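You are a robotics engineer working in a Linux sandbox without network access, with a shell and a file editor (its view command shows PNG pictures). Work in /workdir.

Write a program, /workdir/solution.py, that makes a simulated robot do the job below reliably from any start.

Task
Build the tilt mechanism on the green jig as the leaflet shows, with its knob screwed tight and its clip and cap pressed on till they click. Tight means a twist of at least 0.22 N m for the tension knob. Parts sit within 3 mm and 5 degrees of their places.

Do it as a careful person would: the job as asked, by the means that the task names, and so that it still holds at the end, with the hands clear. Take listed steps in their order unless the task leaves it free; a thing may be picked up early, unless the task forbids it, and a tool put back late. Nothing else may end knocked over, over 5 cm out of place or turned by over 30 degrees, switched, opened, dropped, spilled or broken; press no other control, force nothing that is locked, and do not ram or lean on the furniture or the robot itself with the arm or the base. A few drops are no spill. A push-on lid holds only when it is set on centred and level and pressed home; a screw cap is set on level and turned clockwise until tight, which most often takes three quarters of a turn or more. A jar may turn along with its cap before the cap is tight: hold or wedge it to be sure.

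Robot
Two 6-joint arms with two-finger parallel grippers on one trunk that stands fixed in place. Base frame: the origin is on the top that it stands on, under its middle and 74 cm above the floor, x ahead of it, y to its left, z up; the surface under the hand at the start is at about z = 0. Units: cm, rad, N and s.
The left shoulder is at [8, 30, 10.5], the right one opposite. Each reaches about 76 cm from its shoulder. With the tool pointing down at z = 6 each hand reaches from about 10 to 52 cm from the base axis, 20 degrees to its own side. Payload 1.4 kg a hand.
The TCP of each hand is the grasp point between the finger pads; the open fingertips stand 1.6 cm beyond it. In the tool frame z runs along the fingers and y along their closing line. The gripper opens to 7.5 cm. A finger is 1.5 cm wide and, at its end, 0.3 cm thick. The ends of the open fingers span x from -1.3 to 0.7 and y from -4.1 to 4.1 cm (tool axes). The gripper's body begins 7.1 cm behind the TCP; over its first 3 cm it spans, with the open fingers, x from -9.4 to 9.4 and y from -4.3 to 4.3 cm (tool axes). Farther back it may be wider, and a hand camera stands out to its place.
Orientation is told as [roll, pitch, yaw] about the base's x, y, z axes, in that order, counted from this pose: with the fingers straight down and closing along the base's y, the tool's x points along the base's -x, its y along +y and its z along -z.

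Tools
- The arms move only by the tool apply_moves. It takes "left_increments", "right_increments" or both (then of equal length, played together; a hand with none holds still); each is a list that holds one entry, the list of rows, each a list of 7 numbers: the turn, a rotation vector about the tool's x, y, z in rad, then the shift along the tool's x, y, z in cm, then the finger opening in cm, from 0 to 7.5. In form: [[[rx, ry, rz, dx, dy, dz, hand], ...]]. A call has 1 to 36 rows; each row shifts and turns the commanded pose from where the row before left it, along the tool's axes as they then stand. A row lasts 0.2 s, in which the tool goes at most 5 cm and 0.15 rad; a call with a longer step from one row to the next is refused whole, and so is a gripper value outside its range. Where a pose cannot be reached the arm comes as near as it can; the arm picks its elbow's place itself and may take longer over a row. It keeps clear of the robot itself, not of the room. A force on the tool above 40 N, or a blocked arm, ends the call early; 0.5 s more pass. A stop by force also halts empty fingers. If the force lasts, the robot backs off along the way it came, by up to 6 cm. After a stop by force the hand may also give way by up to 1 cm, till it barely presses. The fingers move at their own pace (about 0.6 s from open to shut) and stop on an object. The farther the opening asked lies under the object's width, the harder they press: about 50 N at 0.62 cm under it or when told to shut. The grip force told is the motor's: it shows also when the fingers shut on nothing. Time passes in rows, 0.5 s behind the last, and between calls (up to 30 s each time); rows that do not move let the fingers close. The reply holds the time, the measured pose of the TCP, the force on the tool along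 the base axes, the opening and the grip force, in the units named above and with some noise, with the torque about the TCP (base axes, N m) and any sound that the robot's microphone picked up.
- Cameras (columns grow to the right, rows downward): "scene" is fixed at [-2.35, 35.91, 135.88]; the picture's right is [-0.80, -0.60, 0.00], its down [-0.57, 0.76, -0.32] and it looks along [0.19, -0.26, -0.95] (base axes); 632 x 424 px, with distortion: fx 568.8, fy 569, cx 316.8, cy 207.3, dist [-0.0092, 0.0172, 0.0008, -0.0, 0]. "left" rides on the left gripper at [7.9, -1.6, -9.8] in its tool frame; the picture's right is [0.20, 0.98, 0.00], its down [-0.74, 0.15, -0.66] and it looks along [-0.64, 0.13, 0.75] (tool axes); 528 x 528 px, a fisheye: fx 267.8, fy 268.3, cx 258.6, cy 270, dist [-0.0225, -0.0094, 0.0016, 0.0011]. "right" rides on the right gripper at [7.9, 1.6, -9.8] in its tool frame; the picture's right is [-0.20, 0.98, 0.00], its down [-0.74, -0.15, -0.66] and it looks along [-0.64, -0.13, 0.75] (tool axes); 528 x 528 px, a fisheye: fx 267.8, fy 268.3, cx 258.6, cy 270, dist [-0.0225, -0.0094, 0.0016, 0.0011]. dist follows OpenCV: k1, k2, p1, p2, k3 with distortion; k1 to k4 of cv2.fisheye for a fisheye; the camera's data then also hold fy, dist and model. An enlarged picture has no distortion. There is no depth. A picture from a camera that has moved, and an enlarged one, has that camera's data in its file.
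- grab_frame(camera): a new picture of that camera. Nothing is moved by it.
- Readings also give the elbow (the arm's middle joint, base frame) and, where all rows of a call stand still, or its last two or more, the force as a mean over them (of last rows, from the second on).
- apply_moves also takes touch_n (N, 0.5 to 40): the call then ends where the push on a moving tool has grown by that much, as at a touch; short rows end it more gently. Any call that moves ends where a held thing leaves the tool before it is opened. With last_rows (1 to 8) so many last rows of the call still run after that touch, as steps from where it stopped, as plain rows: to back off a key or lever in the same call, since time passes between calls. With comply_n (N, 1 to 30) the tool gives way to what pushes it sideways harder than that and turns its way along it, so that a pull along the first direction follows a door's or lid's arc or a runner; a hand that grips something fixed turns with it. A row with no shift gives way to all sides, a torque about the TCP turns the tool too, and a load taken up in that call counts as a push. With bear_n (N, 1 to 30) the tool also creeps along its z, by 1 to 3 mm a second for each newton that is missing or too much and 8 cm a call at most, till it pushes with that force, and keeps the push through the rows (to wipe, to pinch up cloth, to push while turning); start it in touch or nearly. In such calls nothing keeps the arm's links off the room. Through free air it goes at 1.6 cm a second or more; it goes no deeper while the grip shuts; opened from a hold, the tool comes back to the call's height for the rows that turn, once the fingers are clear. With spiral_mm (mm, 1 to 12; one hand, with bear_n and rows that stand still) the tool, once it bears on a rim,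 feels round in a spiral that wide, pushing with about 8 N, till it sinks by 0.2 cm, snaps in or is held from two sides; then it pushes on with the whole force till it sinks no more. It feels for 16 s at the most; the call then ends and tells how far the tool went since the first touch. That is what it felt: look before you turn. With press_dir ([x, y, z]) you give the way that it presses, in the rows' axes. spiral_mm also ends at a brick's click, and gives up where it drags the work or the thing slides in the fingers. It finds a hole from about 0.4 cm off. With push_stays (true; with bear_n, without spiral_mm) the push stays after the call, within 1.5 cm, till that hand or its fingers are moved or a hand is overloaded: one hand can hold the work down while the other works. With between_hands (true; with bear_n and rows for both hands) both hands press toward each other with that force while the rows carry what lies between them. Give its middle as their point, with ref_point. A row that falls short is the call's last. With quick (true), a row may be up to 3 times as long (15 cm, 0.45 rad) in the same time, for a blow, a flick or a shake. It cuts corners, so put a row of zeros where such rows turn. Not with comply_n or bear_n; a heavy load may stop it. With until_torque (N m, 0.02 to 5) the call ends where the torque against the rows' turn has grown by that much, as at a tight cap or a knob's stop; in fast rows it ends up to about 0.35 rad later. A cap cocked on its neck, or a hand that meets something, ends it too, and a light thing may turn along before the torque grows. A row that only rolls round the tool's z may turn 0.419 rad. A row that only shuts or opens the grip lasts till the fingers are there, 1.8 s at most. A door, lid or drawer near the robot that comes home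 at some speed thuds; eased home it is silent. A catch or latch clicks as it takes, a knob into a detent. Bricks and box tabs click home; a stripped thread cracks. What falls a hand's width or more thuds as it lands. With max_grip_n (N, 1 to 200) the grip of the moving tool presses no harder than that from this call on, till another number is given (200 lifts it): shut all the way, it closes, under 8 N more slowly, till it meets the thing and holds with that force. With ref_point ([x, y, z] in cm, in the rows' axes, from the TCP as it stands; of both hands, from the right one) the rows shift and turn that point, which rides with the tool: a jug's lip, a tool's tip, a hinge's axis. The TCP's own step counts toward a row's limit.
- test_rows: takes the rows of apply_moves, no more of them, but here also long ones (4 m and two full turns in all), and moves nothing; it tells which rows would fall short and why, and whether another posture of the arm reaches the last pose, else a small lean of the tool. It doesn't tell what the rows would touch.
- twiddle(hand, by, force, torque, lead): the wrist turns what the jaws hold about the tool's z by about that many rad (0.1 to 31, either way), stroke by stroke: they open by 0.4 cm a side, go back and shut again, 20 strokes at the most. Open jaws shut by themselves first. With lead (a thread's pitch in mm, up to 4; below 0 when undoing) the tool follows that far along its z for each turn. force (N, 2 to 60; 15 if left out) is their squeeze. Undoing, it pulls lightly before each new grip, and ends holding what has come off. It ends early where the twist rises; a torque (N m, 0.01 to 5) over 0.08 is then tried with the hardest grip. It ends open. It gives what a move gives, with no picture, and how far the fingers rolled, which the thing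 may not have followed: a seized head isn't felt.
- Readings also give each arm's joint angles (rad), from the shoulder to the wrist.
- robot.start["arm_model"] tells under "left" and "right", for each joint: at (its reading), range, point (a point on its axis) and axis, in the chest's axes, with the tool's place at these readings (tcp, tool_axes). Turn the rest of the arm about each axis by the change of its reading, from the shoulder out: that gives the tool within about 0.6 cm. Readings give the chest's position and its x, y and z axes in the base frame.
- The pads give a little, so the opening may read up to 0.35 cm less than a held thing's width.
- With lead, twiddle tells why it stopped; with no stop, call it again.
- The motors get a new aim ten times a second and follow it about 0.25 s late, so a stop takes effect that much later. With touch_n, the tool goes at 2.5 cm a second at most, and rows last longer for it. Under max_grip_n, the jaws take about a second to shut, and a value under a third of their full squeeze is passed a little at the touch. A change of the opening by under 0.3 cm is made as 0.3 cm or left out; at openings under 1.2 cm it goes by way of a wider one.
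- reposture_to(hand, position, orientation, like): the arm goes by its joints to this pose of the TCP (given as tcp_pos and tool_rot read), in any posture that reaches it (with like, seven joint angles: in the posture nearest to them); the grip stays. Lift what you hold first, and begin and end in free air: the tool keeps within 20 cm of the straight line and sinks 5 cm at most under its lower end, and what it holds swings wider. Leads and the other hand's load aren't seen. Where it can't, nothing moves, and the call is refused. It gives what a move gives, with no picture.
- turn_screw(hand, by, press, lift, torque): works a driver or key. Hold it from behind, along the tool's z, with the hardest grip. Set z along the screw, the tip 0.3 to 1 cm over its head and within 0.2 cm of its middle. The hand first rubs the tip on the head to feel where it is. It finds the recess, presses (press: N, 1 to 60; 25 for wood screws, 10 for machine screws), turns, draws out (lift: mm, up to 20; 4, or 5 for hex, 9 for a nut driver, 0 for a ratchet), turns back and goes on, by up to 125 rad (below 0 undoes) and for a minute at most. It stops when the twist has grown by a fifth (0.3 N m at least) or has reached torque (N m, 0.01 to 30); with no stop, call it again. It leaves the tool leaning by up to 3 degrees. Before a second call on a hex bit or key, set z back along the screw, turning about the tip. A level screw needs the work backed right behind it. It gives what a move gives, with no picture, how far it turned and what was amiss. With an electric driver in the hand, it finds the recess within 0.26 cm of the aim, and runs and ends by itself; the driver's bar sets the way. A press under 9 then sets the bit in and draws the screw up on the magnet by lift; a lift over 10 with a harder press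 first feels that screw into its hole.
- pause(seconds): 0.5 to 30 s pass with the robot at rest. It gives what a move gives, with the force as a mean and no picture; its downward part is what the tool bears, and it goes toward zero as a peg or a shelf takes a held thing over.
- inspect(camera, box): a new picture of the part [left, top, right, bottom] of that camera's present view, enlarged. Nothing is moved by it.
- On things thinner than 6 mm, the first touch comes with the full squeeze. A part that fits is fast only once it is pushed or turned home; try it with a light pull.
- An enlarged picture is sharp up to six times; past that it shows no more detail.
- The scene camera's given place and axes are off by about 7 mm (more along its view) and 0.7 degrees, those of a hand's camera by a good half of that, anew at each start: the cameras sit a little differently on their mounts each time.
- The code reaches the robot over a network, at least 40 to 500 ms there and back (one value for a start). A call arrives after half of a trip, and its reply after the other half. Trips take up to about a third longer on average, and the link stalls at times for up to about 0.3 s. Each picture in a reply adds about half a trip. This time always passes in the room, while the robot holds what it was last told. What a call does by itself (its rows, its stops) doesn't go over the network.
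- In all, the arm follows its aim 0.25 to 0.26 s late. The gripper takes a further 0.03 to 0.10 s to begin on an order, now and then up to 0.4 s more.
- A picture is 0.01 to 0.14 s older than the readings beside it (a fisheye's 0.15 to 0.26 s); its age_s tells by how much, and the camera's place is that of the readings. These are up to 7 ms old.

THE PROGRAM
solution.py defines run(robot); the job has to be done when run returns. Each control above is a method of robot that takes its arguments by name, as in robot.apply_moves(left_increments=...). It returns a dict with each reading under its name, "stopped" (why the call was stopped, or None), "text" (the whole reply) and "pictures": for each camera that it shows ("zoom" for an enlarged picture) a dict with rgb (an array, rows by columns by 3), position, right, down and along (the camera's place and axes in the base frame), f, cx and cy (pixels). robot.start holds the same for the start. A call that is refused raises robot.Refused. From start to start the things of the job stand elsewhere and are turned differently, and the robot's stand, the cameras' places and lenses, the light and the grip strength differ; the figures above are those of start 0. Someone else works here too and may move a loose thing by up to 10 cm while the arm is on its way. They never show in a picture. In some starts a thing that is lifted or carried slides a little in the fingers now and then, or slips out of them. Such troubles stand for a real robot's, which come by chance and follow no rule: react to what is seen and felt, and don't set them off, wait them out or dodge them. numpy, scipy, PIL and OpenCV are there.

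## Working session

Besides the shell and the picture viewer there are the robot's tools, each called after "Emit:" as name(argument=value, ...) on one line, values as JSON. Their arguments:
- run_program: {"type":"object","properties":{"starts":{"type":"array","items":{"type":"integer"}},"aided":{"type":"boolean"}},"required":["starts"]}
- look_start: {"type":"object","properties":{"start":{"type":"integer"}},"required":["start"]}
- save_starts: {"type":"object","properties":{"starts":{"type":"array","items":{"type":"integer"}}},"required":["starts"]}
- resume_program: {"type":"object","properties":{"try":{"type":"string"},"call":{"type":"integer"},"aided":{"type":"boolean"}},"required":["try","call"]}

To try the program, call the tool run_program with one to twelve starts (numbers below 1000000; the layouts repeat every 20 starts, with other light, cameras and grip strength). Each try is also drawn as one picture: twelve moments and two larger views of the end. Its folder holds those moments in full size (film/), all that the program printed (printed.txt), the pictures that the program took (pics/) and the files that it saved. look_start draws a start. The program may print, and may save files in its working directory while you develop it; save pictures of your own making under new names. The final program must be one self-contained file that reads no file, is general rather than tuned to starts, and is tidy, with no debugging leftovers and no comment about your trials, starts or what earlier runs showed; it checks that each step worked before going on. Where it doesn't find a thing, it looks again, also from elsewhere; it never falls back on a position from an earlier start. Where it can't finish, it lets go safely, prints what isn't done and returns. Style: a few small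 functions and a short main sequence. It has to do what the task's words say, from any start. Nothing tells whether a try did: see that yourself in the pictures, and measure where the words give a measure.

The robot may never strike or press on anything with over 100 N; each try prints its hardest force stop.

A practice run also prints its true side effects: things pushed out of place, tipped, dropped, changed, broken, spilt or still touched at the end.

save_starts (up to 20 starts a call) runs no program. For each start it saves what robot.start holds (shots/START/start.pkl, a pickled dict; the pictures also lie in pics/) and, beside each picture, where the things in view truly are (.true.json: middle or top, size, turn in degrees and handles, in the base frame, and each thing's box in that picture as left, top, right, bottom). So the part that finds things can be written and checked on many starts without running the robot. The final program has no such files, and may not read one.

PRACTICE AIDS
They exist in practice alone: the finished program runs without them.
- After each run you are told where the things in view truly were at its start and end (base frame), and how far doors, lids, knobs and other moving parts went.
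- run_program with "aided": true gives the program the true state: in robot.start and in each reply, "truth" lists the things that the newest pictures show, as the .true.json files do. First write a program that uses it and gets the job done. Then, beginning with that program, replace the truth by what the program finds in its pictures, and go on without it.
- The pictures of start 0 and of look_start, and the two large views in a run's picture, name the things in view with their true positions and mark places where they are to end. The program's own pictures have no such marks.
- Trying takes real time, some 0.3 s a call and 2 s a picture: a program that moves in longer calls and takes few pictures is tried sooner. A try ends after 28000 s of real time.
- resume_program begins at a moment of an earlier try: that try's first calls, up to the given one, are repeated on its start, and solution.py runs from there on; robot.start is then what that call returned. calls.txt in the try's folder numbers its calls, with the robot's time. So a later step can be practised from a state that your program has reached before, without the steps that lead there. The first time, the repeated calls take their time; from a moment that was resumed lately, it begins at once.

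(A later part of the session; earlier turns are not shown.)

View /workdir/runs/002_start1/pics/000_scene.png

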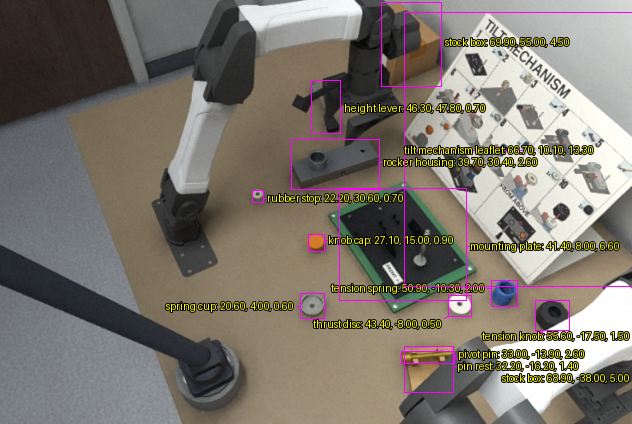

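```bash
cd /workdir; cat > tools_montage.py <<'E'
import pickle, numpy as np, cv2
ims=[]
for s in range(20):
    d=pickle.load(open(f'shots/{s}/start.pkl','rb'))
    p=d['pictures']['scene']
    print(s,p['position'],p['along'],p['f'],p['rgb'].shape,p['model'], d['pictures']['left']['rgb'].shape, d['pictures']['left']['f'], d['pictures']['left']['model'],d['pictures']['left']['position'],d['left_tcp_pos'], d['chest position'])
    im=cv2.resize(p['rgb'],(632,424))[:,:,::-1].copy()
    cv2.putText(im,str(s),(5,25),0,1,(0,0,255),2)
    ims.append(im)
for k in range(0,20,6):
    g=ims[k:k+6]
    while len(g)<6: g.append(np.zeros_like(ims[0]))
    cv2.imwrite(f'pics/scenes{k}.png',np.vstack([np.hstack(g[:3]),np.hstack(g[3:])]))
E
python3 tools_montage.py
python3 - <<'E'
import json
for s in range(20):
    T={}
    for c in ['scene','left','right']:
        for t in json.load(open(f'/workdir/shots/{s}/pics/000_{c}.true.json'))['things']:
            T[t['name']]=t
    print(s)
    for n,t in sorted(T.items()): print('   ',n,t['centre'],t['size'],t['yaw'],t['tilt'])
E
```

```text
0 [ -2.35  35.91 135.88] [ 0.1912 -0.2565 -0.9474] 568.8 (424, 632, 3) radial (528, 528, 3) 267.8 fisheye [31.82 28.19 23.04] [39.78, 29.73, 13.18] [-0.0, -0.01, 10.51]
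1 [  0.58 -38.02  91.75] [ 0.2818  0.5226 -0.8047] 568.8 (424, 632, 3) radial (528, 528, 3) 267.8 fisheye [31.98 28.03 22.69] [39.89, 29.76, 12.87] [0.0, 0.0, 10.5]
2 [-11.8   17.04 138.24] [ 0.3618 -0.0296 -0.9318] 568.8 (424, 632, 3) radial (528, 528, 3) 267.8 fisheye [32.06 28.05 21.77] [39.93, 29.74, 11.95] [-0.01, -0.01, 10.5]
3 [-5.01 -4.16 98.1 ] [ 0.331   0.0213 -0.9434] 429.9 (424, 632, 3) radial (528, 528, 3) 267.8 fisheye [31.86 28.06 23.55] [39.85, 29.79, 13.68] [-0.02, 0.0, 10.51]
4 [ -9.51  22.44 137.02] [ 0.2684 -0.2335 -0.9346] 568.8 (424, 632, 3) radial (528, 528, 3) 267.8 fisheye [31.91 28.19 23.11] [39.81, 29.71, 13.26] [-0.01, -0.01, 10.49]
5 [-12.67  11.39 137.96] [ 0.2858 -0.0679 -0.9559] 568.8 (424, 632, 3) radial (528, 528, 3) 267.8 fisheye [32.06 28.22 22.22] [39.89, 29.76, 12.38] [0.0, -0.01, 10.52]
6 [  1.93   5.23 114.79] [ 0.2417  0.008  -0.9703] 550.0 (424, 632, 3) radial (528, 528, 3) 267.8 fisheye [32.   28.07 23.15] [39.71, 29.7, 13.23] [-0.01, -0.01, 10.49]
7 [ 12.69   1.21 103.77] [ 0.1086 -0.0797 -0.9909] 415.0 (424, 632, 3) radial (528, 528, 3) 267.8 fisheye [31.88 28.02 22.72] [39.86, 29.75, 12.84] [0.01, 0.02, 10.5]
8 [-14.56  18.04 138.22] [ 0.3235 -0.0494 -0.9449] 568.8 (424, 632, 3) radial (528, 528, 3) 267.8 fisheye [31.98 28.1  23.21] [39.65, 29.73, 13.29] [-0.0, -0.01, 10.5]
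9 [  9.43  32.28 109.16] [ 0.2268 -0.1691 -0.9592] 513.2 (424, 632, 3) radial (528, 528, 3) 267.8 fisheye [32.08 28.03 22.07] [39.92, 29.74, 12.25] [0.0, 0.0, 10.5]
10 [ -4.62   2.64 107.28] [ 0.3142 -0.0031 -0.9494] 541.8 (424, 632, 3) radial (528, 528, 3) 267.8 fisheye [32.01 28.2  23.32] [39.86, 29.69, 13.44] [-0.0, -0.02, 10.51]
11 [ -0.66 -42.68  89.32] [ 0.297   0.5236 -0.7985] 490.3 (424, 632, 3) radial (528, 528, 3) 267.8 fisheye [32.1  28.17 23.38] [39.87, 29.74, 13.53] [0.0, 0.01, 10.49]
12 [ -3.27  55.5  138.14] [ 0.1793 -0.3288 -0.9272] 568.8 (424, 632, 3) radial (528, 528, 3) 267.8 fisheye [31.88 28.09 22.09] [39.87, 29.71, 12.24] [0.01, -0.01, 10.49]
13 [ -4.05  -8.64 139.61] [ 0.211   0.1175 -0.9704] 553.1 (424, 632, 3) radial (528, 528, 3) 267.8 fisheye [31.96 28.16 21.71] [39.95, 29.73, 11.89] [0.01, -0.01, 10.48]
14 [-16.84   1.16 106.17] [ 0.38    0.0204 -0.9247] 476.4 (424, 632, 3) radial (528, 528, 3) 267.8 fisheye [32.   28.06 23.06] [39.81, 29.75, 13.21] [-0.01, -0.02, 10.51]
15 [ -8.12  12.01 104.51] [ 0.3852 -0.0803 -0.9193] 568.8 (424, 632, 3) radial (528, 528, 3) 267.8 fisheye [32.1  28.21 23.03] [39.92, 29.7, 13.2] [-0.02, -0.03, 10.51]
16 [ -1.19  40.04 107.12] [ 0.2205 -0.2375 -0.946 ] 395.5 (424, 632, 3) radial (528, 528, 3) 267.8 fisheye [32.09 28.12 22.79] [39.89, 29.75, 12.96] [0.0, 0.01, 10.49]
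17 [  4.93  20.21 107.51] [ 0.2424 -0.1403 -0.96  ] 491.8 (424, 632, 3) radial (528, 528, 3) 267.8 fisheye [32.13 28.12 23.02] [39.89, 29.71, 13.15] [0.01, -0.01, 10.48]
18 [  2.43 -10.3  106.74] [ 0.2441  0.1672 -0.9552] 417.6 (424, 632, 3) radial (528, 528, 3) 267.8 fisheye [32.04 28.02 21.92] [39.93, 29.71, 12.13] [-0.0, -0.01, 10.5]
19 [-27.54 109.7  153.4 ] [ 0.2504 -0.5647 -0.7864] 568.8 (424, 632, 3) radial (528, 528, 3) 267.8 fisheye [32.17 28.14 21.53] [39.96, 29.81, 11.69] [-0.02, 0.0, 10.5]
0
    height lever [27.5, 36.7, 0.7] [2.9, 17.1, 1.4] -161.0 0
    knob cap [22.3, -1.3, 0.9] [3.2, 3.2, 1.8] 166.0 0
    mounting plate [41.4, -2.0, 6.6] [20.4, 15.2, 11.1] -90.0 0
    pin clip [33.4, -24.9, 3.8] [2.4, 1.2, 5.6] -101.0 0
    pin rest [33.9, -22.6, 1.4] [9.0, 8.0, 2.7] -101.0 0
    pivot pin [34.2, -20.2, 2.6] [1.8, 1.8, 9.7] -101.0 90
    rocker housing [49.9, 32.4, 2.6] [17.4, 5.6, 5.2] 78.0 0
    rubber stop [30.2, 16.3, 0.7] [2.2, 2.2, 1.5] -146.0 0
    spring cup [21.8, -9.9, 0.6] [4.2, 4.2, 1.2] -140.0 0
    stock box [68.9, -48.0, 5.0] [22.0, 15.0, 10.0] -92.0 0
    tension knob [47.5, -23.8, 1.5] [5.0, 5.0, 3.0] 35.0 0
    tension spring [9.6, -15.9, 2.0] [3.4, 3.4, 4.0] -120.0 0
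    thrust disc [27.1, -36.6, 0.5] [3.8, 3.8, 0.9] -142.0 0
    tilt mechanism leaflet [65.0, -2.6, 13.3] [42.0, 19.3, 26.5] -92.0 0
1
    height lever [46.3, 47.8, 0.7] [2.9, 17.1, 1.4] -12.0 0
    knob cap [27.1, 15.0, 0.9] [3.2, 3.2, 1.8] 81.0 0
    mounting plate [41.4, 8.0, 6.6] [20.4, 15.2, 11.1] -90.0 0
    pin clip [31.2, -18.4, 3.8] [2.4, 1.2, 5.6] -113.0 0
    pin rest [32.2, -16.2, 1.4] [9.0, 8.0, 2.7] -113.0 0
    pivot pin [33.0, -13.9, 2.6] [1.8, 1.8, 9.7] -113.0 90
    rocker housing [39.7, 30.4, 2.6] [17.4, 5.6, 5.2] -6.0 0
    rubber stop [22.2, 30.6, 0.7] [2.2, 2.2, 1.5] 83.0 0
    spring cup [20.6, 4.0, 0.6] [4.2, 4.2, 1.2] -25.0 0
    stock box [69.9, 55.0, 4.5] [17.0, 13.0, 9.0] -87.0 0
    tension knob [55.6, -17.5, 1.5] [5.0, 5.0, 3.0] 64.0 0
    tension spring [50.9, -10.3, 2.0] [3.4, 3.4, 4.0] -3.0 0
    thrust disc [43.4, -8.0, 0.5] [3.8, 3.8, 0.9] -2.0 0
    tilt mechanism leaflet [66.7, 10.1, 13.3] [42.0, 19.3, 26.5] -91.0 0
2
    height lever [37.0, 49.8, 0.7] [2.9, 17.1, 1.4] 147.0 0
    knob cap [55.7, 40.1, 0.9] [3.2, 3.2, 1.8] 6.0 0
    mounting plate [41.4, 8.0, 6.6] [20.4, 15.2, 11.1] -90.0 0
    pin clip [24.1, -6.4, 3.8] [2.4, 1.2, 5.6] -102.0 0
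    pin rest [24.6, -4.1, 1.4] [9.0, 8.0, 2.7] -102.0 0
    pivot pin [25.0, -1.7, 2.6] [1.8, 1.8, 9.7] -102.0 90
    rocker housing [33.2, 32.7, 2.6] [17.4, 5.6, 5.2] 7.0 0
    rubber stop [41.9, 25.4, 0.7] [2.2, 2.2, 1.5] 79.0 0
    spring cup [47.9, -9.5, 0.6] [4.2, 4.2, 1.2] 15.0 0
    stock box [69.9, 55.0, 4.5] [17.0, 13.0, 9.0] -87.0 0
    tension knob [40.7, -28.7, 1.5] [5.0, 5.0, 3.0] 121.0 0
    tension spring [38.2, -15.2, 2.0] [3.4, 3.4, 4.0] 67.0 0
    thrust disc [56.1, -19.6, 0.5] [3.8, 3.8, 0.9] -110.0 0
    tilt mechanism leaflet [63.6, 6.0, 13.3] [42.0, 19.3, 26.5] -87.0 0
3
    height lever [30.0, 39.6, 0.7] [2.9, 17.1, 1.4] 51.0 0
    knob cap [30.7, 24.0, 0.9] [3.2, 3.2, 1.8] 63.0 0
    mounting plate [41.4, 8.0, 6.6] [20.4, 15.2, 11.1] -90.0 0
    pin clip [35.2, -14.3, 3.8] [2.4, 1.2, 5.6] -111.0 0
    pin rest [36.0, -12.0, 1.4] [9.0, 8.0, 2.7] -111.0 0
    pivot pin [36.7, -9.7, 2.6] [1.8, 1.8, 9.7] -111.0 90
    rocker housing [49.0, 31.4, 2.6] [17.4, 5.6, 5.2] 63.0 0
    rubber stop [28.4, 2.9, 0.7] [2.2, 2.2, 1.5] -34.0 0
    spring cup [17.9, -9.7, 0.6] [4.2, 4.2, 1.2] -97.0 0
    stock box [69.9, 55.0, 4.5] [17.0, 13.0, 9.0] -87.0 0
    tension knob [20.6, 6.1, 1.5] [5.0, 5.0, 3.0] 1.0 0
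    tension spring [52.4, -10.0, 2.0] [3.4, 3.4, 4.0] 134.0 0
    thrust disc [30.1, -22.6, 0.5] [3.8, 3.8, 0.9] -167.0 0
    tilt mechanism leaflet [66.8, 8.0, 13.3] [42.0, 19.3, 26.5] -90.0 0
4
    height lever [30.2, 36.5, 0.7] [2.9, 17.1, 1.4] -77.0 0
    knob cap [47.2, 17.5, 0.9] [3.2, 3.2, 1.8] -38.0 0
    mounting plate [41.4, -2.0, 6.6] [20.4, 15.2, 11.1] -90.0 0
    pin clip [40.3, -27.3, 3.8] [2.4, 1.2, 5.6] -103.0 0
    pin rest [40.8, -24.9, 1.4] [9.0, 8.0, 2.7] -103.0 0
    pivot pin [41.3, -22.5, 2.6] [1.8, 1.8, 9.7] -103.0 90
    rocker housing [32.1, 19.7, 2.6] [17.4, 5.6, 5.2] 32.0 0
    rubber stop [51.5, 12.7, 0.7] [2.2, 2.2, 1.5] 0.0 0
    spring cup [26.7, -32.5, 0.6] [4.2, 4.2, 1.2] 111.0 0
    stock box [68.9, -48.0, 5.0] [22.0, 15.0, 10.0] -92.0 0
    tension knob [25.0, -6.0, 1.5] [5.0, 5.0, 3.0] -87.0 0
    tension spring [42.5, -44.1, 2.0] [3.4, 3.4, 4.0] -52.0 0
    thrust disc [52.7, -26.6, 0.5] [3.8, 3.8, 0.9] -162.0 0
    tilt mechanism leaflet [66.8, -2.0, 13.3] [42.0, 19.3, 26.5] -90.0 0
5
    height lever [41.5, 44.1, 0.7] [2.9, 17.1, 1.4] -74.0 0
    knob cap [43.1, 32.3, 0.9] [3.2, 3.2, 1.8] -33.0 0
    mounting plate [41.4, 13.0, 6.6] [20.4, 15.2, 11.1] -90.0 0
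    pin clip [39.4, -8.7, 3.8] [2.4, 1.2, 5.6] -91.0 0
    pin rest [39.5, -6.3, 1.4] [9.0, 8.0, 2.7] -91.0 0
    pivot pin [39.4, -3.9, 2.6] [1.8, 1.8, 9.7] -91.0 90
    rocker housing [21.9, 26.5, 2.6] [17.4, 5.6, 5.2] 86.0 0
    rubber stop [29.2, 19.1, 0.7] [2.2, 2.2, 1.5] -41.0 0
    spring cup [48.3, -10.1, 0.6] [4.2, 4.2, 1.2] 8.0 0
    stock box [69.9, 60.0, 4.5] [17.0, 13.0, 9.0] -87.0 0
    tension knob [21.9, -2.1, 1.5] [5.0, 5.0, 3.0] 91.0 0
    tension spring [27.7, -8.0, 2.0] [3.4, 3.4, 4.0] -85.0 0
    thrust disc [28.2, -30.7, 0.5] [3.8, 3.8, 0.9] 8.0 0
    tilt mechanism leaflet [63.6, 26.1, 13.3] [42.0, 19.3, 26.5] -86.0 0
6
    height lever [52.6, 48.8, 0.7] [2.9, 17.1, 1.4] -148.0 0
    knob cap [23.5, 24.5, 0.9] [3.2, 3.2, 1.8] -125.0 0
    mounting plate [41.4, 8.0, 6.6] [20.4, 15.2, 11.1] -90.0 0
    pin clip [35.8, -14.8, 3.8] [2.4, 1.2, 5.6] -76.0 0
    pin rest [35.2, -12.4, 1.4] [9.0, 8.0, 2.7] -76.0 0
    pivot pin [34.5, -10.1, 2.6] [1.8, 1.8, 9.7] -76.0 90
    rocker housing [44.7, 32.3, 2.6] [17.4, 5.6, 5.2] 164.0 0
    rubber stop [22.2, 9.6, 0.7] [2.2, 2.2, 1.5] 127.0 0
    spring cup [15.0, -2.2, 0.6] [4.2, 4.2, 1.2] -149.0 0
    stock box [69.9, 55.0, 4.5] [17.0, 13.0, 9.0] -87.0 0
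    tension knob [42.2, -33.3, 1.5] [5.0, 5.0, 3.0] 119.0 0
    tension spring [43.0, -23.4, 2.0] [3.4, 3.4, 4.0] 15.0 0
    thrust disc [24.8, -31.0, 0.5] [3.8, 3.8, 0.9] -169.0 0
    tilt mechanism leaflet [66.2, 5.8, 13.3] [42.0, 19.3, 26.5] -91.0 0
7
    height lever [32.2, 27.4, 0.7] [2.9, 17.1, 1.4] 171.0 0
    knob cap [16.5, 28.2, 0.9] [3.2, 3.2, 1.8] 89.0 0
    mounting plate [41.4, -2.0, 6.6] [20.4, 15.2, 11.1] -90.0 0
    pin clip [40.8, -24.6, 3.8] [2.4, 1.2, 5.6] -77.0 0
    pin rest [40.3, -22.3, 1.4] [9.0, 8.0, 2.7] -77.0 0
    pivot pin [39.6, -19.9, 2.6] [1.8, 1.8, 9.7] -77.0 90
    rocker housing [43.5, 25.8, 2.6] [17.4, 5.6, 5.2] -107.0 0
    rubber stop [24.9, 17.1, 0.7] [2.2, 2.2, 1.5] 97.0 0
    spring cup [23.6, -28.8, 0.6] [4.2, 4.2, 1.2] 15.0 0
    stock box [68.9, -48.0, 5.0] [22.0, 15.0, 10.0] -92.0 0
    tension knob [23.1, 1.1, 1.5] [5.0, 5.0, 3.0] 161.0 0
    tension spring [50.0, -19.8, 2.0] [3.4, 3.4, 4.0] -150.0 0
    thrust disc [32.4, -38.0, 0.5] [3.8, 3.8, 0.9] 1.0 0
    tilt mechanism leaflet [66.8, -2.0, 13.3] [42.0, 19.3, 26.5] -90.0 0
8
    height lever [48.4, 39.8, 0.7] [2.9, 17.1, 1.4] 151.0 0
    knob cap [53.2, 23.9, 0.9] [3.2, 3.2, 1.8] 95.0 0
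    mounting plate [41.4, 13.0, 6.6] [20.4, 15.2, 11.1] -90.0 0
    pin clip [28.6, -8.4, 3.8] [2.4, 1.2, 5.6] -84.0 0
    pin rest [28.3, -6.0, 1.4] [9.0, 8.0, 2.7] -84.0 0
    pivot pin [27.9, -3.6, 2.6] [1.8, 1.8, 9.7] -84.0 90
    rocker housing [20.9, 11.5, 2.6] [17.4, 5.6, 5.2] 123.0 0
    rubber stop [31.5, 45.5, 0.7] [2.2, 2.2, 1.5] 108.0 0
    spring cup [15.3, -11.7, 0.6] [4.2, 4.2, 1.2] 29.0 0
    stock box [69.9, 60.0, 4.5] [17.0, 13.0, 9.0] -87.0 0
    tension knob [39.1, -13.7, 1.5] [5.0, 5.0, 3.0] -106.0 0
    tension spring [46.8, -13.2, 2.0] [3.4, 3.4, 4.0] 16.0 0
    thrust disc [24.0, -17.8, 0.5] [3.8, 3.8, 0.9] -147.0 0
    tilt mechanism leaflet [66.8, 13.0, 13.3] [42.0, 19.3, 26.5] -90.0 0
9
    height lever [40.5, 52.8, 0.7] [2.9, 17.1, 1.4] 143.0 0
    knob cap [18.4, 35.2, 0.9] [3.2, 3.2, 1.8] 106.0 0
    mounting plate [41.4, 13.0, 6.6] [20.4, 15.2, 11.1] -90.0 0
    pin clip [25.0, -6.4, 3.8] [2.4, 1.2, 5.6] -118.0 0
    pin rest [26.1, -4.3, 1.4] [9.0, 8.0, 2.7] -118.0 0
    pivot pin [27.1, -2.1, 2.6] [1.8, 1.8, 9.7] -118.0 90
    rocker housing [40.1, 31.4, 2.6] [17.4, 5.6, 5.2] -5.0 0
    rubber stop [36.2, -2.4, 0.7] [2.2, 2.2, 1.5] -17.0 0
    spring cup [20.5, 16.6, 0.6] [4.2, 4.2, 1.2] 121.0 0
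    stock box [69.9, 60.0, 4.5] [17.0, 13.0, 9.0] -87.0 0
    tension knob [50.9, -19.7, 1.5] [5.0, 5.0, 3.0] 88.0 0
    tension spring [27.4, -23.9, 2.0] [3.4, 3.4, 4.0] 164.0 0
    thrust disc [41.9, -14.5, 0.5] [3.8, 3.8, 0.9] 124.0 0
    tilt mechanism leaflet [65.0, 18.3, 13.3] [42.0, 19.3, 26.5] -92.0 0
10
    height lever [49.1, 53.2, 0.7] [2.9, 17.1, 1.4] 77.0 0
    knob cap [24.8, 15.6, 0.9] [3.2, 3.2, 1.8] -63.0 0
    mounting plate [41.4, 8.0, 6.6] [20.4, 15.2, 11.1] -90.0 0
    pin clip [42.8, -20.3, 3.8] [2.4, 1.2, 5.6] -112.0 0
    pin rest [43.7, -18.1, 1.4] [9.0, 8.0, 2.7] -112.0 0
    pivot pin [44.5, -15.7, 2.6] [1.8, 1.8, 9.7] -112.0 90
    rocker housing [50.3, 40.9, 2.6] [17.4, 5.6, 5.2] 8.0 0
    rubber stop [22.7, 30.0, 0.7] [2.2, 2.2, 1.5] -92.0 0
    spring cup [34.3, -33.9, 0.6] [4.2, 4.2, 1.2] -102.0 0
    stock box [69.9, 55.0, 4.5] [17.0, 13.0, 9.0] -87.0 0
    tension knob [59.3, -19.4, 1.5] [5.0, 5.0, 3.0] 76.0 0
    tension spring [21.7, -13.2, 2.0] [3.4, 3.4, 4.0] 133.0 0
    thrust disc [22.8, 8.6, 0.5] [3.8, 3.8, 0.9] -171.0 0
    tilt mechanism leaflet [65.7, 11.1, 13.3] [42.0, 19.3, 26.5] -91.0 0
11
    height lever [33.6, 43.0, 0.7] [2.9, 17.1, 1.4] -83.0 0
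    knob cap [19.4, 30.6, 0.9] [3.2, 3.2, 1.8] -54.0 0
    mounting plate [41.4, 8.0, 6.6] [20.4, 15.2, 11.1] -90.0 0
    pin clip [28.7, -14.9, 3.8] [2.4, 1.2, 5.6] -67.0 0
    pin rest [27.8, -12.7, 1.4] [9.0, 8.0, 2.7] -67.0 0
    pivot pin [26.7, -10.5, 2.6] [1.8, 1.8, 9.7] -67.0 90
    rocker housing [42.9, 33.2, 2.6] [17.4, 5.6, 5.2] 3.0 0
    rubber stop [24.0, 16.2, 0.7] [2.2, 2.2, 1.5] 6.0 0
    spring cup [44.4, -10.5, 0.6] [4.2, 4.2, 1.2] -93.0 0
    stock box [69.9, 55.0, 4.5] [17.0, 13.0, 9.0] -87.0 0
    tension knob [12.6, -14.8, 1.5] [5.0, 5.0, 3.0] 31.0 0
    tension spring [53.3, -8.3, 2.0] [3.4, 3.4, 4.0] -44.0 0
    thrust disc [51.8, -24.4, 0.5] [3.8, 3.8, 0.9] 41.0 0
    tilt mechanism leaflet [66.8, 8.0, 13.3] [42.0, 19.3, 26.5] -90.0 0
12
    height lever [38.7, 49.6, 0.7] [2.9, 17.1, 1.4] -156.0 0
    knob cap [18.3, 13.9, 0.9] [3.2, 3.2, 1.8] 130.0 0
    mounting plate [41.4, 13.0, 6.6] [20.4, 15.2, 11.1] -90.0 0
    pin clip [24.6, -7.6, 3.8] [2.4, 1.2, 5.6] -73.0 0
    pin rest [23.9, -5.3, 1.4] [9.0, 8.0, 2.7] -73.0 0
    pivot pin [23.0, -3.0, 2.6] [1.8, 1.8, 9.7] -73.0 90
    rocker housing [34.4, 31.2, 2.6] [17.4, 5.6, 5.2] -173.0 0
    rubber stop [22.1, 6.1, 0.7] [2.2, 2.2, 1.5] 156.0 0
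    spring cup [20.9, -18.0, 0.6] [4.2, 4.2, 1.2] 8.0 0
    stock box [69.9, 60.0, 4.5] [17.0, 13.0, 9.0] -87.0 0
    tension knob [45.5, -25.1, 1.5] [5.0, 5.0, 3.0] 129.0 0
    tension spring [51.6, -5.7, 2.0] [3.4, 3.4, 4.0] 88.0 0
    thrust disc [44.9, -9.2, 0.5] [3.8, 3.8, 0.9] -110.0 0
    tilt mechanism leaflet [66.8, 14.4, 13.3] [42.0, 19.3, 26.5] -91.0 0
13
    height lever [18.3, 42.7, 0.7] [2.9, 17.1, 1.4] 71.0 0
    knob cap [27.6, 13.3, 0.9] [3.2, 3.2, 1.8] -117.0 0
    mounting plate [41.4, 8.0, 6.6] [20.4, 15.2, 11.1] -90.0 0
    pin clip [37.2, -17.9, 3.8] [2.4, 1.2, 5.6] -64.0 0
    pin rest [36.1, -15.7, 1.4] [9.0, 8.0, 2.7] -64.0 0
    pivot pin [34.9, -13.6, 2.6] [1.8, 1.8, 9.7] -64.0 90
    rocker housing [21.5, 31.5, 2.6] [17.4, 5.6, 5.2] -10.0 0
    rubber stop [34.1, 26.2, 0.7] [2.2, 2.2, 1.5] -14.0 0
    spring cup [22.9, -9.0, 0.6] [4.2, 4.2, 1.2] -103.0 0
    stock box [69.9, 55.0, 4.5] [17.0, 13.0, 9.0] -87.0 0
    tension knob [22.0, 5.3, 1.5] [5.0, 5.0, 3.0] 97.0 0
    tension spring [43.8, -29.6, 2.0] [3.4, 3.4, 4.0] 142.0 0
    thrust disc [22.0, -22.9, 0.5] [3.8, 3.8, 0.9] -24.0 0
    tilt mechanism leaflet [65.4, 11.9, 13.3] [42.0, 19.3, 26.5] -92.0 0
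14
    height lever [41.1, 32.7, 0.7] [2.9, 17.1, 1.4] 34.0 0
    knob cap [27.7, 50.2, 0.9] [3.2, 3.2, 1.8] 99.0 0
    mounting plate [41.4, 8.0, 6.6] [20.4, 15.2, 11.1] -90.0 0
    pin clip [36.4, -15.1, 3.8] [2.4, 1.2, 5.6] -89.0 0
    pin rest [36.4, -12.7, 1.4] [9.0, 8.0, 2.7] -89.0 0
    pivot pin [36.2, -10.3, 2.6] [1.8, 1.8, 9.7] -89.0 90
    rocker housing [12.0, 10.5, 2.6] [17.4, 5.6, 5.2] -63.0 0
    rubber stop [29.0, 40.7, 0.7] [2.2, 2.2, 1.5] -114.0 0
    spring cup [36.2, -35.9, 0.6] [4.2, 4.2, 1.2] -45.0 0
    stock box [69.9, 55.0, 4.5] [17.0, 13.0, 9.0] -87.0 0
    tension knob [21.2, -11.7, 1.5] [5.0, 5.0, 3.0] -85.0 0
    tension spring [25.4, -5.1, 2.0] [3.4, 3.4, 4.0] 54.0 0
    thrust disc [49.6, -20.9, 0.5] [3.8, 3.8, 0.9] -45.0 0
    tilt mechanism leaflet [66.4, 13.7, 13.3] [42.0, 19.3, 26.5] -89.0 0
15
    height lever [25.1, 39.6, 0.7] [2.9, 17.1, 1.4] -96.0 0
    knob cap [15.6, 19.2, 0.9] [3.2, 3.2, 1.8] 93.0 0
    mounting plate [41.4, -2.0, 6.6] [20.4, 15.2, 11.1] -90.0 0
    pin clip [37.1, -29.8, 3.8] [2.4, 1.2, 5.6] -82.0 0
    pin rest [36.8, -27.4, 1.4] [9.0, 8.0, 2.7] -82.0 0
    pivot pin [36.4, -25.0, 2.6] [1.8, 1.8, 9.7] -82.0 90
    rocker housing [37.4, 18.4, 2.6] [17.4, 5.6, 5.2] -14.0 0
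    rubber stop [37.7, 26.6, 0.7] [2.2, 2.2, 1.5] -56.0 0
    spring cup [45.7, -23.8, 0.6] [4.2, 4.2, 1.2] 75.0 0
    stock box [68.9, -48.0, 5.0] [22.0, 15.0, 10.0] -92.0 0
    tension knob [47.8, -33.6, 1.5] [5.0, 5.0, 3.0] -62.0 0
    tension spring [24.6, -21.9, 2.0] [3.4, 3.4, 4.0] 50.0 0
    thrust disc [23.0, -6.3, 0.5] [3.8, 3.8, 0.9] -86.0 0
    tilt mechanism leaflet [65.1, 1.1, 13.3] [42.0, 19.3, 26.5] -90.0 0
16
    height lever [47.8, 52.5, 0.7] [2.9, 17.1, 1.4] 146.0 0
    knob cap [23.2, 25.9, 0.9] [3.2, 3.2, 1.8] 32.0 0
    mounting plate [41.4, 13.0, 6.6] [20.4, 15.2, 11.1] -90.0 0
    pin clip [43.0, -9.8, 3.8] [2.4, 1.2, 5.6] -106.0 0
    pin rest [43.7, -7.5, 1.4] [9.0, 8.0, 2.7] -106.0 0
    pivot pin [44.2, -5.1, 2.6] [1.8, 1.8, 9.7] -106.0 90
    rocker housing [20.5, 47.2, 2.6] [17.4, 5.6, 5.2] -158.0 0
    rubber stop [34.7, -8.0, 0.7] [2.2, 2.2, 1.5] 47.0 0
    spring cup [29.8, -24.4, 0.6] [4.2, 4.2, 1.2] -141.0 0
    stock box [69.9, 60.0, 4.5] [17.0, 13.0, 9.0] -87.0 0
    tension knob [49.2, -23.3, 1.5] [5.0, 5.0, 3.0] -81.0 0
    tension spring [19.6, -4.1, 2.0] [3.4, 3.4, 4.0] -80.0 0
    thrust disc [26.8, -10.7, 0.5] [3.8, 3.8, 0.9] 19.0 0
    tilt mechanism leaflet [64.1, 20.6, 13.3] [42.0, 19.3, 26.5] -85.0 0
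17
    height lever [29.1, 38.8, 0.7] [2.9, 17.1, 1.4] 46.0 0
    knob cap [48.8, 27.2, 0.9] [3.2, 3.2, 1.8] -168.0 0
    mounting plate [41.4, 8.0, 6.6] [20.4, 15.2, 11.1] -90.0 0
    pin clip [38.9, -19.0, 3.8] [2.4, 1.2, 5.6] -96.0 0
    pin rest [39.2, -16.6, 1.4] [9.0, 8.0, 2.7] -96.0 0
    pivot pin [39.3, -14.2, 2.6] [1.8, 1.8, 9.7] -96.0 90
    rocker housing [46.7, 43.7, 2.6] [17.4, 5.6, 5.2] -100.0 0
    rubber stop [24.7, 15.3, 0.7] [2.2, 2.2, 1.5] -73.0 0
    spring cup [32.5, -31.4, 0.6] [4.2, 4.2, 1.2] -116.0 0
    stock box [69.9, 55.0, 4.5] [17.0, 13.0, 9.0] -87.0 0
    tension knob [9.7, -14.8, 1.5] [5.0, 5.0, 3.0] 96.0 0
    tension spring [24.8, -4.8, 2.0] [3.4, 3.4, 4.0] -136.0 0
    thrust disc [46.5, -27.9, 0.5] [3.8, 3.8, 0.9] 170.0 0
    tilt mechanism leaflet [64.7, 7.7, 13.3] [42.0, 19.3, 26.5] -89.0 0
18
    height lever [48.6, 32.3, 0.7] [2.9, 17.1, 1.4] 87.0 0
    knob cap [43.3, 15.5, 0.9] [3.2, 3.2, 1.8] 27.0 0
    mounting plate [41.4, -2.0, 6.6] [20.4, 15.2, 11.1] -90.0 0
    pin clip [41.1, -24.9, 3.8] [2.4, 1.2, 5.6] -113.0 0
    pin rest [42.1, -22.7, 1.4] [9.0, 8.0, 2.7] -113.0 0
    pivot pin [42.9, -20.4, 2.6] [1.8, 1.8, 9.7] -113.0 90
    rocker housing [40.3, 42.0, 2.6] [17.4, 5.6, 5.2] 158.0 0
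    rubber stop [22.6, 0.0, 0.7] [2.2, 2.2, 1.5] -137.0 0
    spring cup [24.1, -15.9, 0.6] [4.2, 4.2, 1.2] -103.0 0
    stock box [68.9, -48.0, 5.0] [22.0, 15.0, 10.0] -92.0 0
    tension knob [15.9, -40.0, 1.5] [5.0, 5.0, 3.0] 10.0 0
    tension spring [66.0, -23.6, 2.0] [3.4, 3.4, 4.0] -166.0 0
    thrust disc [47.0, -33.8, 0.5] [3.8, 3.8, 0.9] 15.0 0
    tilt mechanism leaflet [64.2, 2.0, 13.3] [42.0, 19.3, 26.5] -95.0 0
19
    height lever [32.1, 51.0, 0.7] [2.9, 17.1, 1.4] -137.0 0
    knob cap [2.0, 10.7, 0.9] [3.2, 3.2, 1.8] 146.0 0
    mounting plate [36.4, 3.0, 6.6] [20.4, 15.2, 11.1] -90.0 0
    pin clip [40.9, -19.2, 3.8] [2.4, 1.2, 5.6] -88.0 0
    pin rest [40.8, -16.8, 1.4] [9.0, 8.0, 2.7] -88.0 0
    pivot pin [40.6, -14.3, 2.6] [1.8, 1.8, 9.7] -88.0 90
    rocker housing [17.1, -0.8, 2.6] [17.4, 5.6, 5.2] -166.0 0
    rubber stop [28.5, 40.1, 0.7] [2.2, 2.2, 1.5] 52.0 0
    spring cup [51.5, -27.3, 0.6] [4.2, 4.2, 1.2] 42.0 0
    stock box [64.9, 50.0, 4.5] [17.0, 13.0, 9.0] -87.0 0
    tension knob [28.5, -36.9, 1.5] [5.0, 5.0, 3.0] 21.0 0
    tension spring [31.4, -30.1, 2.0] [3.4, 3.4, 4.0] 85.0 0
    thrust disc [9.2, -15.6, 0.5] [3.8, 3.8, 0.9] 42.0 0
    tilt mechanism leaflet [59.8, 14.2, 13.3] [42.0, 19.3, 26.5] -92.0 0
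```

View /workdir/pics/scenes0.png

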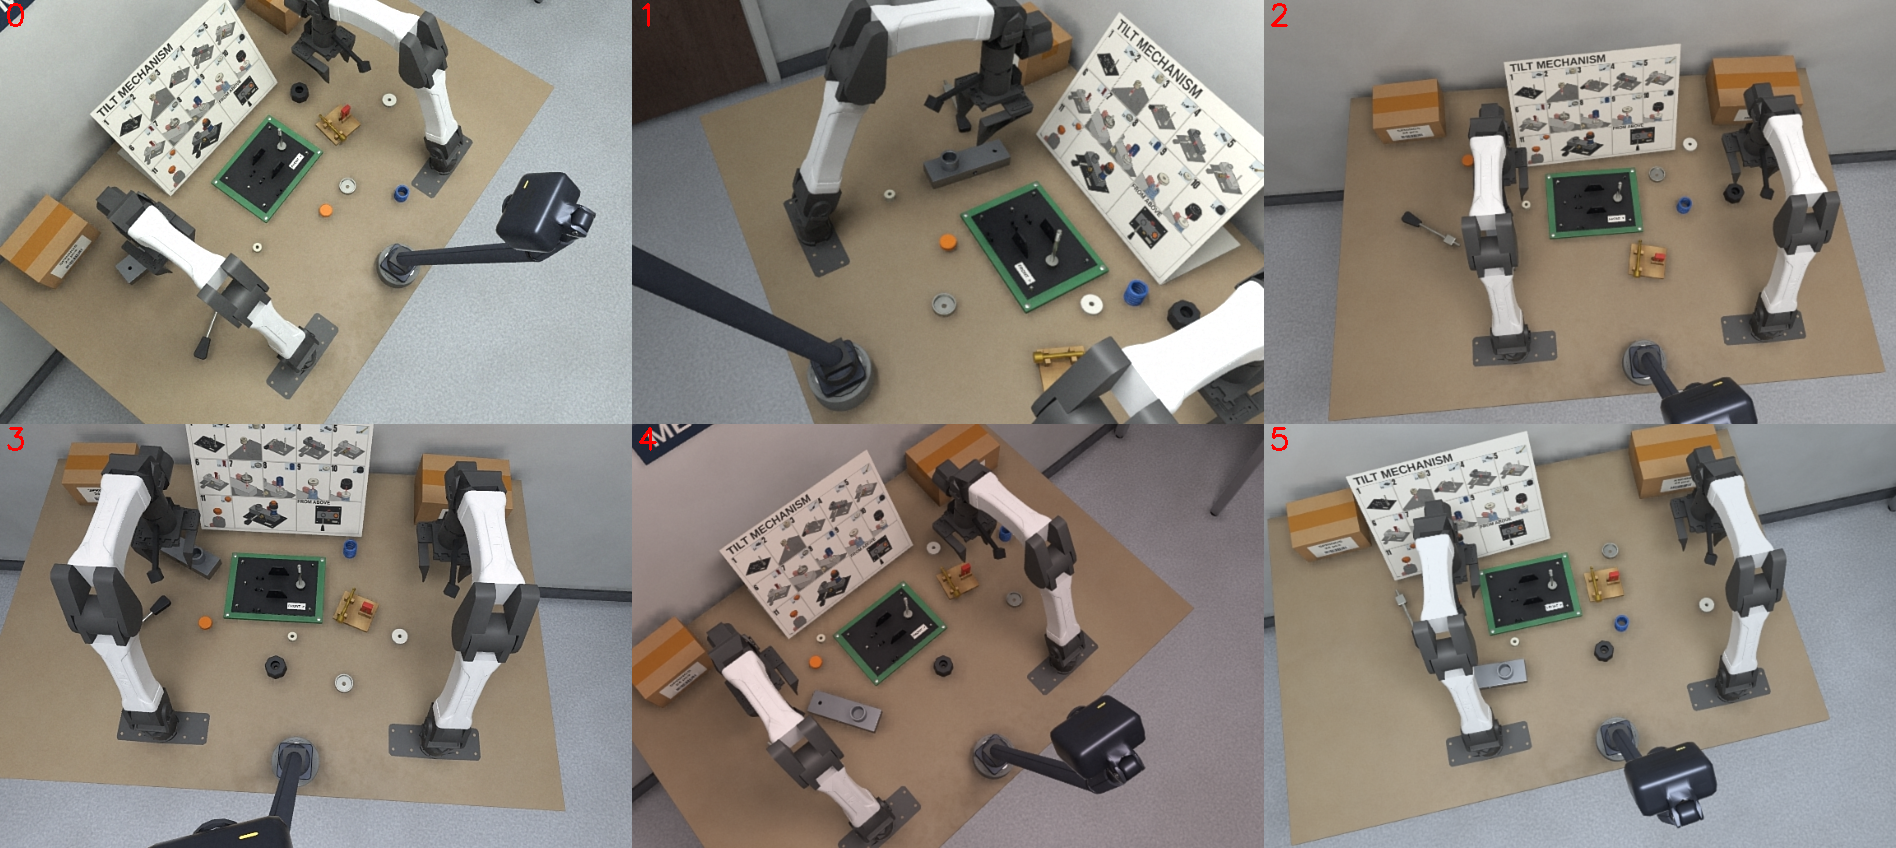

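View /workdir/pics/scenes6.png

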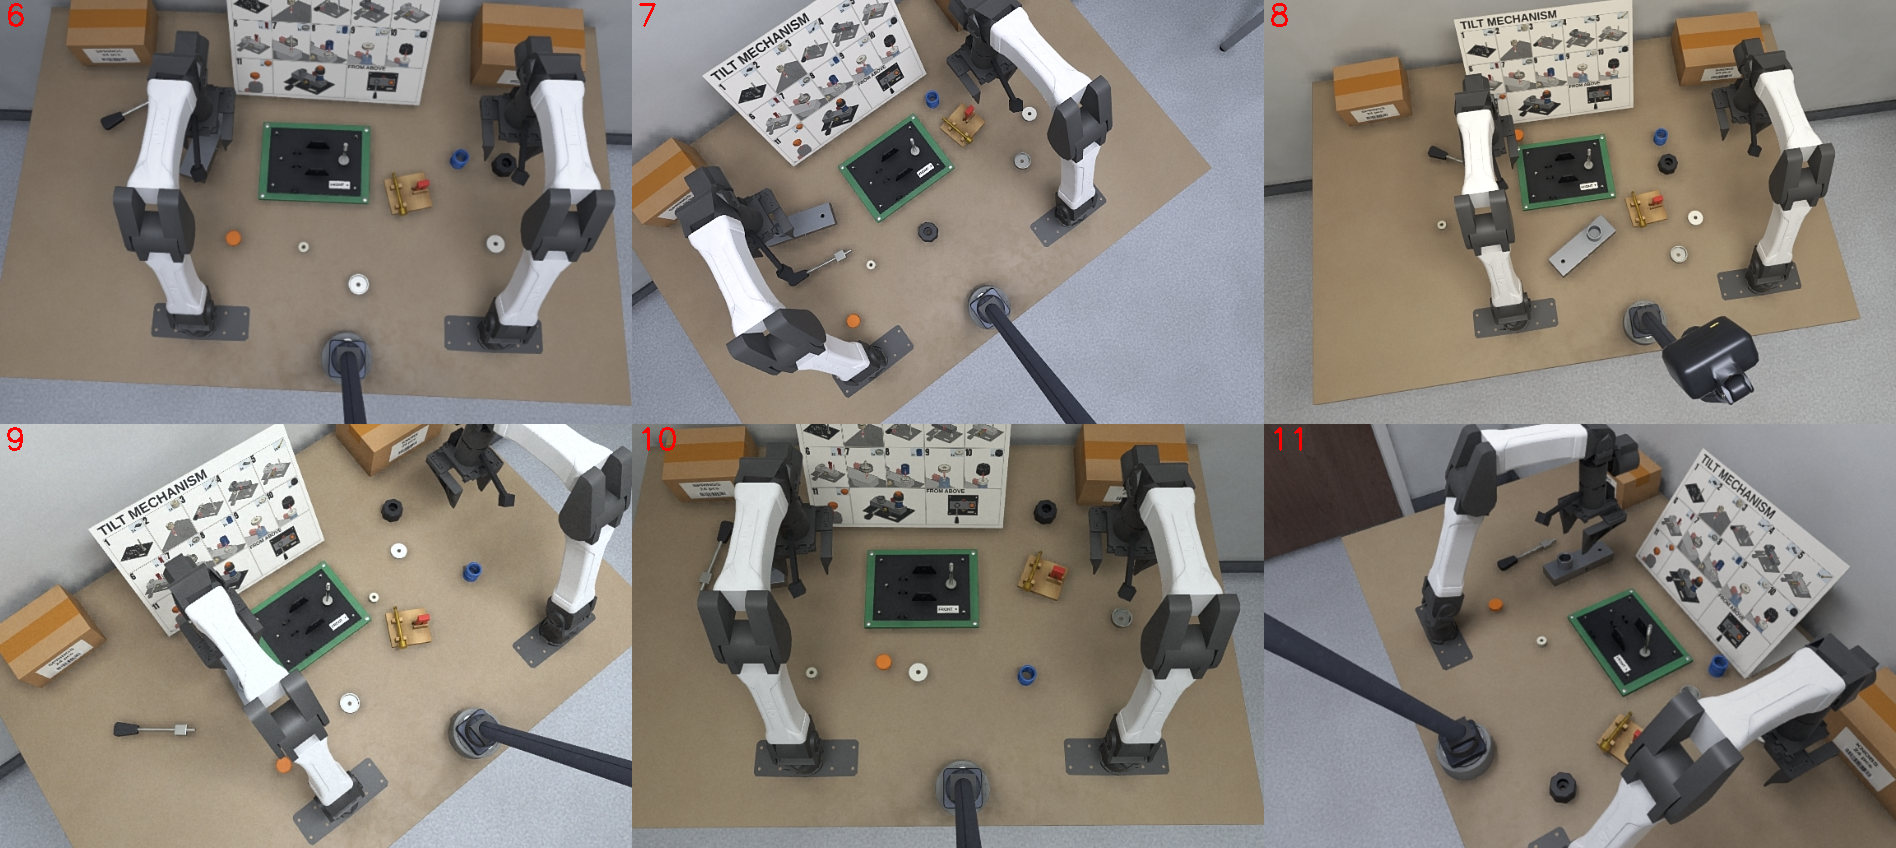

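View /workdir/pics/scenes12.png

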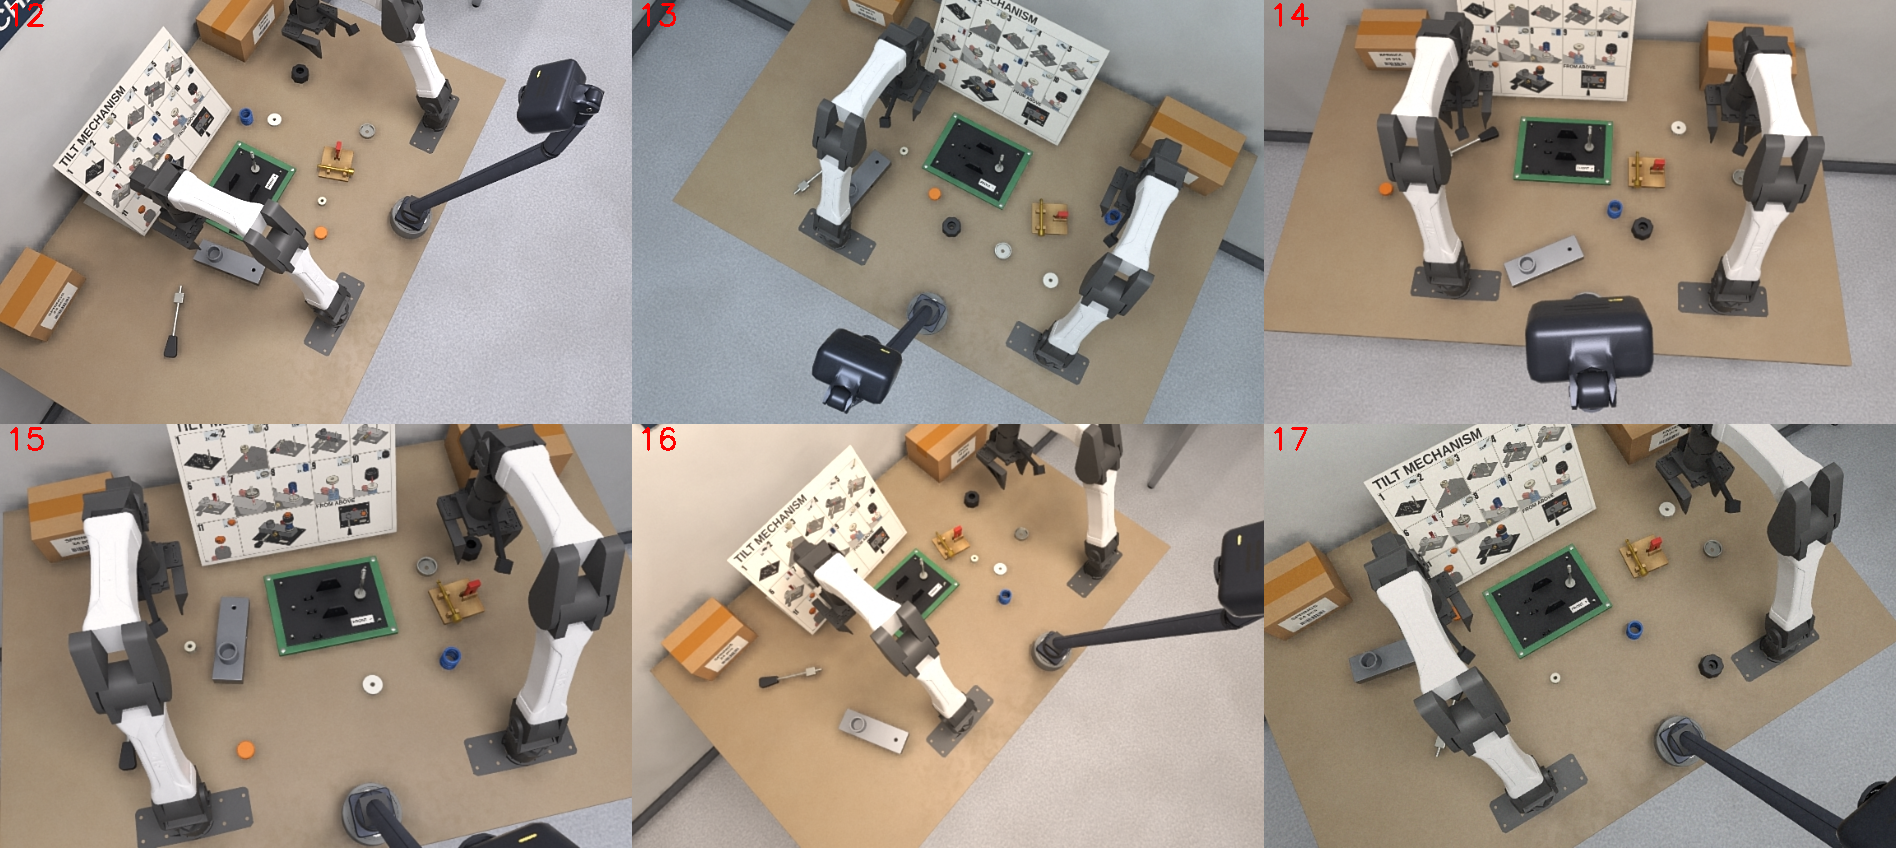

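```bash
cd /workdir; cat > solution.py <<'E'
import numpy as np
def run(robot):
    print(dir(robot))
    for box in [(240,40,420,165),(240,55,330,115),(330,50,420,110),(245,90,335,150),(330,85,420,145),(250,120,340,170),(330,110,420,160),(275,160,385,245),(355,230,415,290),(130,200,210,255)]:
        r=robot.inspect(camera='scene',box=list(box))
        print({k:(v if k!='rgb' else v.shape) for k,v in r['pictures']['zoom'].items()}, r.keys())
        print(r['text'])
E
```

```text
(no output)
```

Emit:
run_program(starts=[2])

```text
start 2: the program ran to its end; ended at 5 s after 10 calls; force stops 0; side effects: none; picture: runs/003_start2/film.png
truly, at the start (base frame, cm): rubber stop middle [41.9, 25.4, 0.7], turned 79.0 degrees; height lever middle [37.0, 49.8, 0.7], turned 147.0 degrees; rocker housing middle [33.2, 32.7, 2.6], turned 7.0 degrees; pivot pin middle [25.0, -1.7, 2.6], turned -102.0 degrees; spring cup middle [47.9, -9.5, 0.6], turned 15.0 degrees; tension spring middle [38.2, -15.2, 2.0], turned 67.0 degrees; thrust disc middle [56.1, -19.6, 0.5], turned -110.0 degrees; pin clip middle [24.1, -6.4, 3.8], turned -102.0 degrees; tension knob middle [40.7, -28.7, 1.5], turned 121.0 degrees; knob cap middle [55.7, 40.1, 0.9], turned 6.0 degrees; mounting plate middle [41.4, 8.0, 6.6], turned -90.0 degrees; stock box middle [68.9, -38.0, 5.0], turned -92.0 degrees; pin rest middle [24.6, -4.1, 1.4], turned -102.0 degrees; tilt mechanism leaflet middle [63.6, 6.0, 13.3], turned -87.0 degrees; stock box middle [69.9, 55.0, 4.5], turned -87.0 degrees
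truly, at the end (base frame, cm): rubber stop middle [41.9, 25.4, 0.7], turned 79.0 degrees; height lever middle [37.0, 49.8, 0.7], turned 147.0 degrees; rocker housing middle [33.2, 32.7, 2.6], turned 7.0 degrees; pivot pin middle [25.0, -1.7, 2.6], turned -102.0 degrees; spring cup middle [47.9, -9.5, 0.6], turned 15.0 degrees; tension spring middle [38.2, -15.2, 2.0], turned 67.0 degrees; thrust disc middle [56.1, -19.6, 0.5], turned -110.0 degrees; pin clip middle [24.1, -6.4, 3.8], turned -102.0 degrees; tension knob middle [40.7, -28.7, 1.5], turned 121.0 degrees; knob cap middle [55.7, 40.1, 0.9], turned 6.0 degrees; mounting plate middle [41.4, 8.0, 6.6], turned -90.0 degrees; stock box middle [68.9, -38.0, 5.0], turned -92.0 degrees; pin rest middle [24.6, -4.1, 1.4], turned -102.0 degrees; tilt mechanism leaflet middle [63.6, 6.0, 13.3], turned -87.0 degrees; stock box middle [69.9, 55.0, 4.5], turned -87.0 degrees
['stopped', 'text', '7.01 times; it has an f, cx and cy of its own', 'pictures'])
7.01 times; it has an f, cx and cy of its own
{'position': array([-11.8 ,  17.04, 138.24]), 'right': array([-0.0814, -0.9967,  0.    ]), 'down': array([-0.9287,  0.0759, -0.363 ]), 'along': array([ 0.3618, -0.0296, -0.9318]), 'f': 3987.0, 'cx': -92.4, 'cy': 858.1, 'age_s': 0.021, 'rgb': (421, 632, 3)} dict_keys(['stopped', 'text', '7.01 times; it has an f, cx and cy of its own', 'pictures'])
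7.01 times; it has an f, cx and cy of its own
{'position': array([-11.8 ,  17.04, 138.24]), 'right': array([-0.0814, -0.9967,  0.    ]), 'down': array([-0.9287,  0.0759, -0.363 ]), 'along': array([ 0.3618, -0.0296, -0.9318]), 'f': 3990.7, 'cx': 469.0, 'cy': 647.9, 'age_s': 0.027, 'rgb': (421, 632, 3)} dict_keys(['stopped', 'text', '7.02 times; it has an f, cx and cy of its own', 'pictures'])
7.02 times; it has an f, cx and cy of its own
{'position': array([-11.8 ,  17.04, 138.24]), 'right': array([-0.0814, -0.9967,  0.    ]), 'down': array([-0.9287,  0.0759, -0.363 ]), 'along': array([ 0.3618, -0.0296, -0.9318]), 'f': 3990.7, 'cx': -92.5, 'cy': 718.1, 'age_s': 0.026, 'rgb': (421, 632, 3)} dict_keys(['stopped', 'text', '7.02 times; it has an f, cx and cy of its own', 'pictures'])
7.02 times; it has an f, cx and cy of its own
{'position': array([-11.8 ,  17.04, 138.24]), 'right': array([-0.0814, -0.9967,  0.    ]), 'down': array([-0.9287,  0.0759, -0.363 ]), 'along': array([ 0.3618, -0.0296, -0.9318]), 'f': 2817.6, 'cx': 250.5, 'cy': 234.4, 'age_s': 0.025, 'rgb': (421, 632, 3)} dict_keys(['stopped', 'text', '4.95 times; it has an f, cx and cy of its own', 'pictures'])
4.95 times; it has an f, cx and cy of its own
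{'position': array([-11.8 ,  17.04, 138.24]), 'right': array([-0.0814, -0.9967,  0.    ]), 'down': array([-0.9287,  0.0759, -0.363 ]), 'along': array([ 0.3618, -0.0296, -0.9318]), 'f': 3992.5, 'cx': -163.0, 'cy': -159.1, 'age_s': 0.037, 'rgb': (421, 632, 3)} dict_keys(['stopped', 'text', '7.02 times; it has an f, cx and cy of its own', 'pictures'])
7.02 times; it has an f, cx and cy of its own
{'position': array([-11.8 ,  17.04, 138.24]), 'right': array([-0.0814, -0.9967,  0.    ]), 'down': array([-0.9287,  0.0759, -0.363 ]), 'along': array([ 0.3618, -0.0296, -0.9318]), 'f': 4357.1, 'cx': 1441.1, 'cy': 56.0, 'age_s': 0.033, 'rgb': (421, 632, 3)} dict_keys(['stopped', 'text', '7.66 times; it has an f, cx and cy of its own', 'pictures'])
7.66 times; it has an f, cx and cy of its own
```

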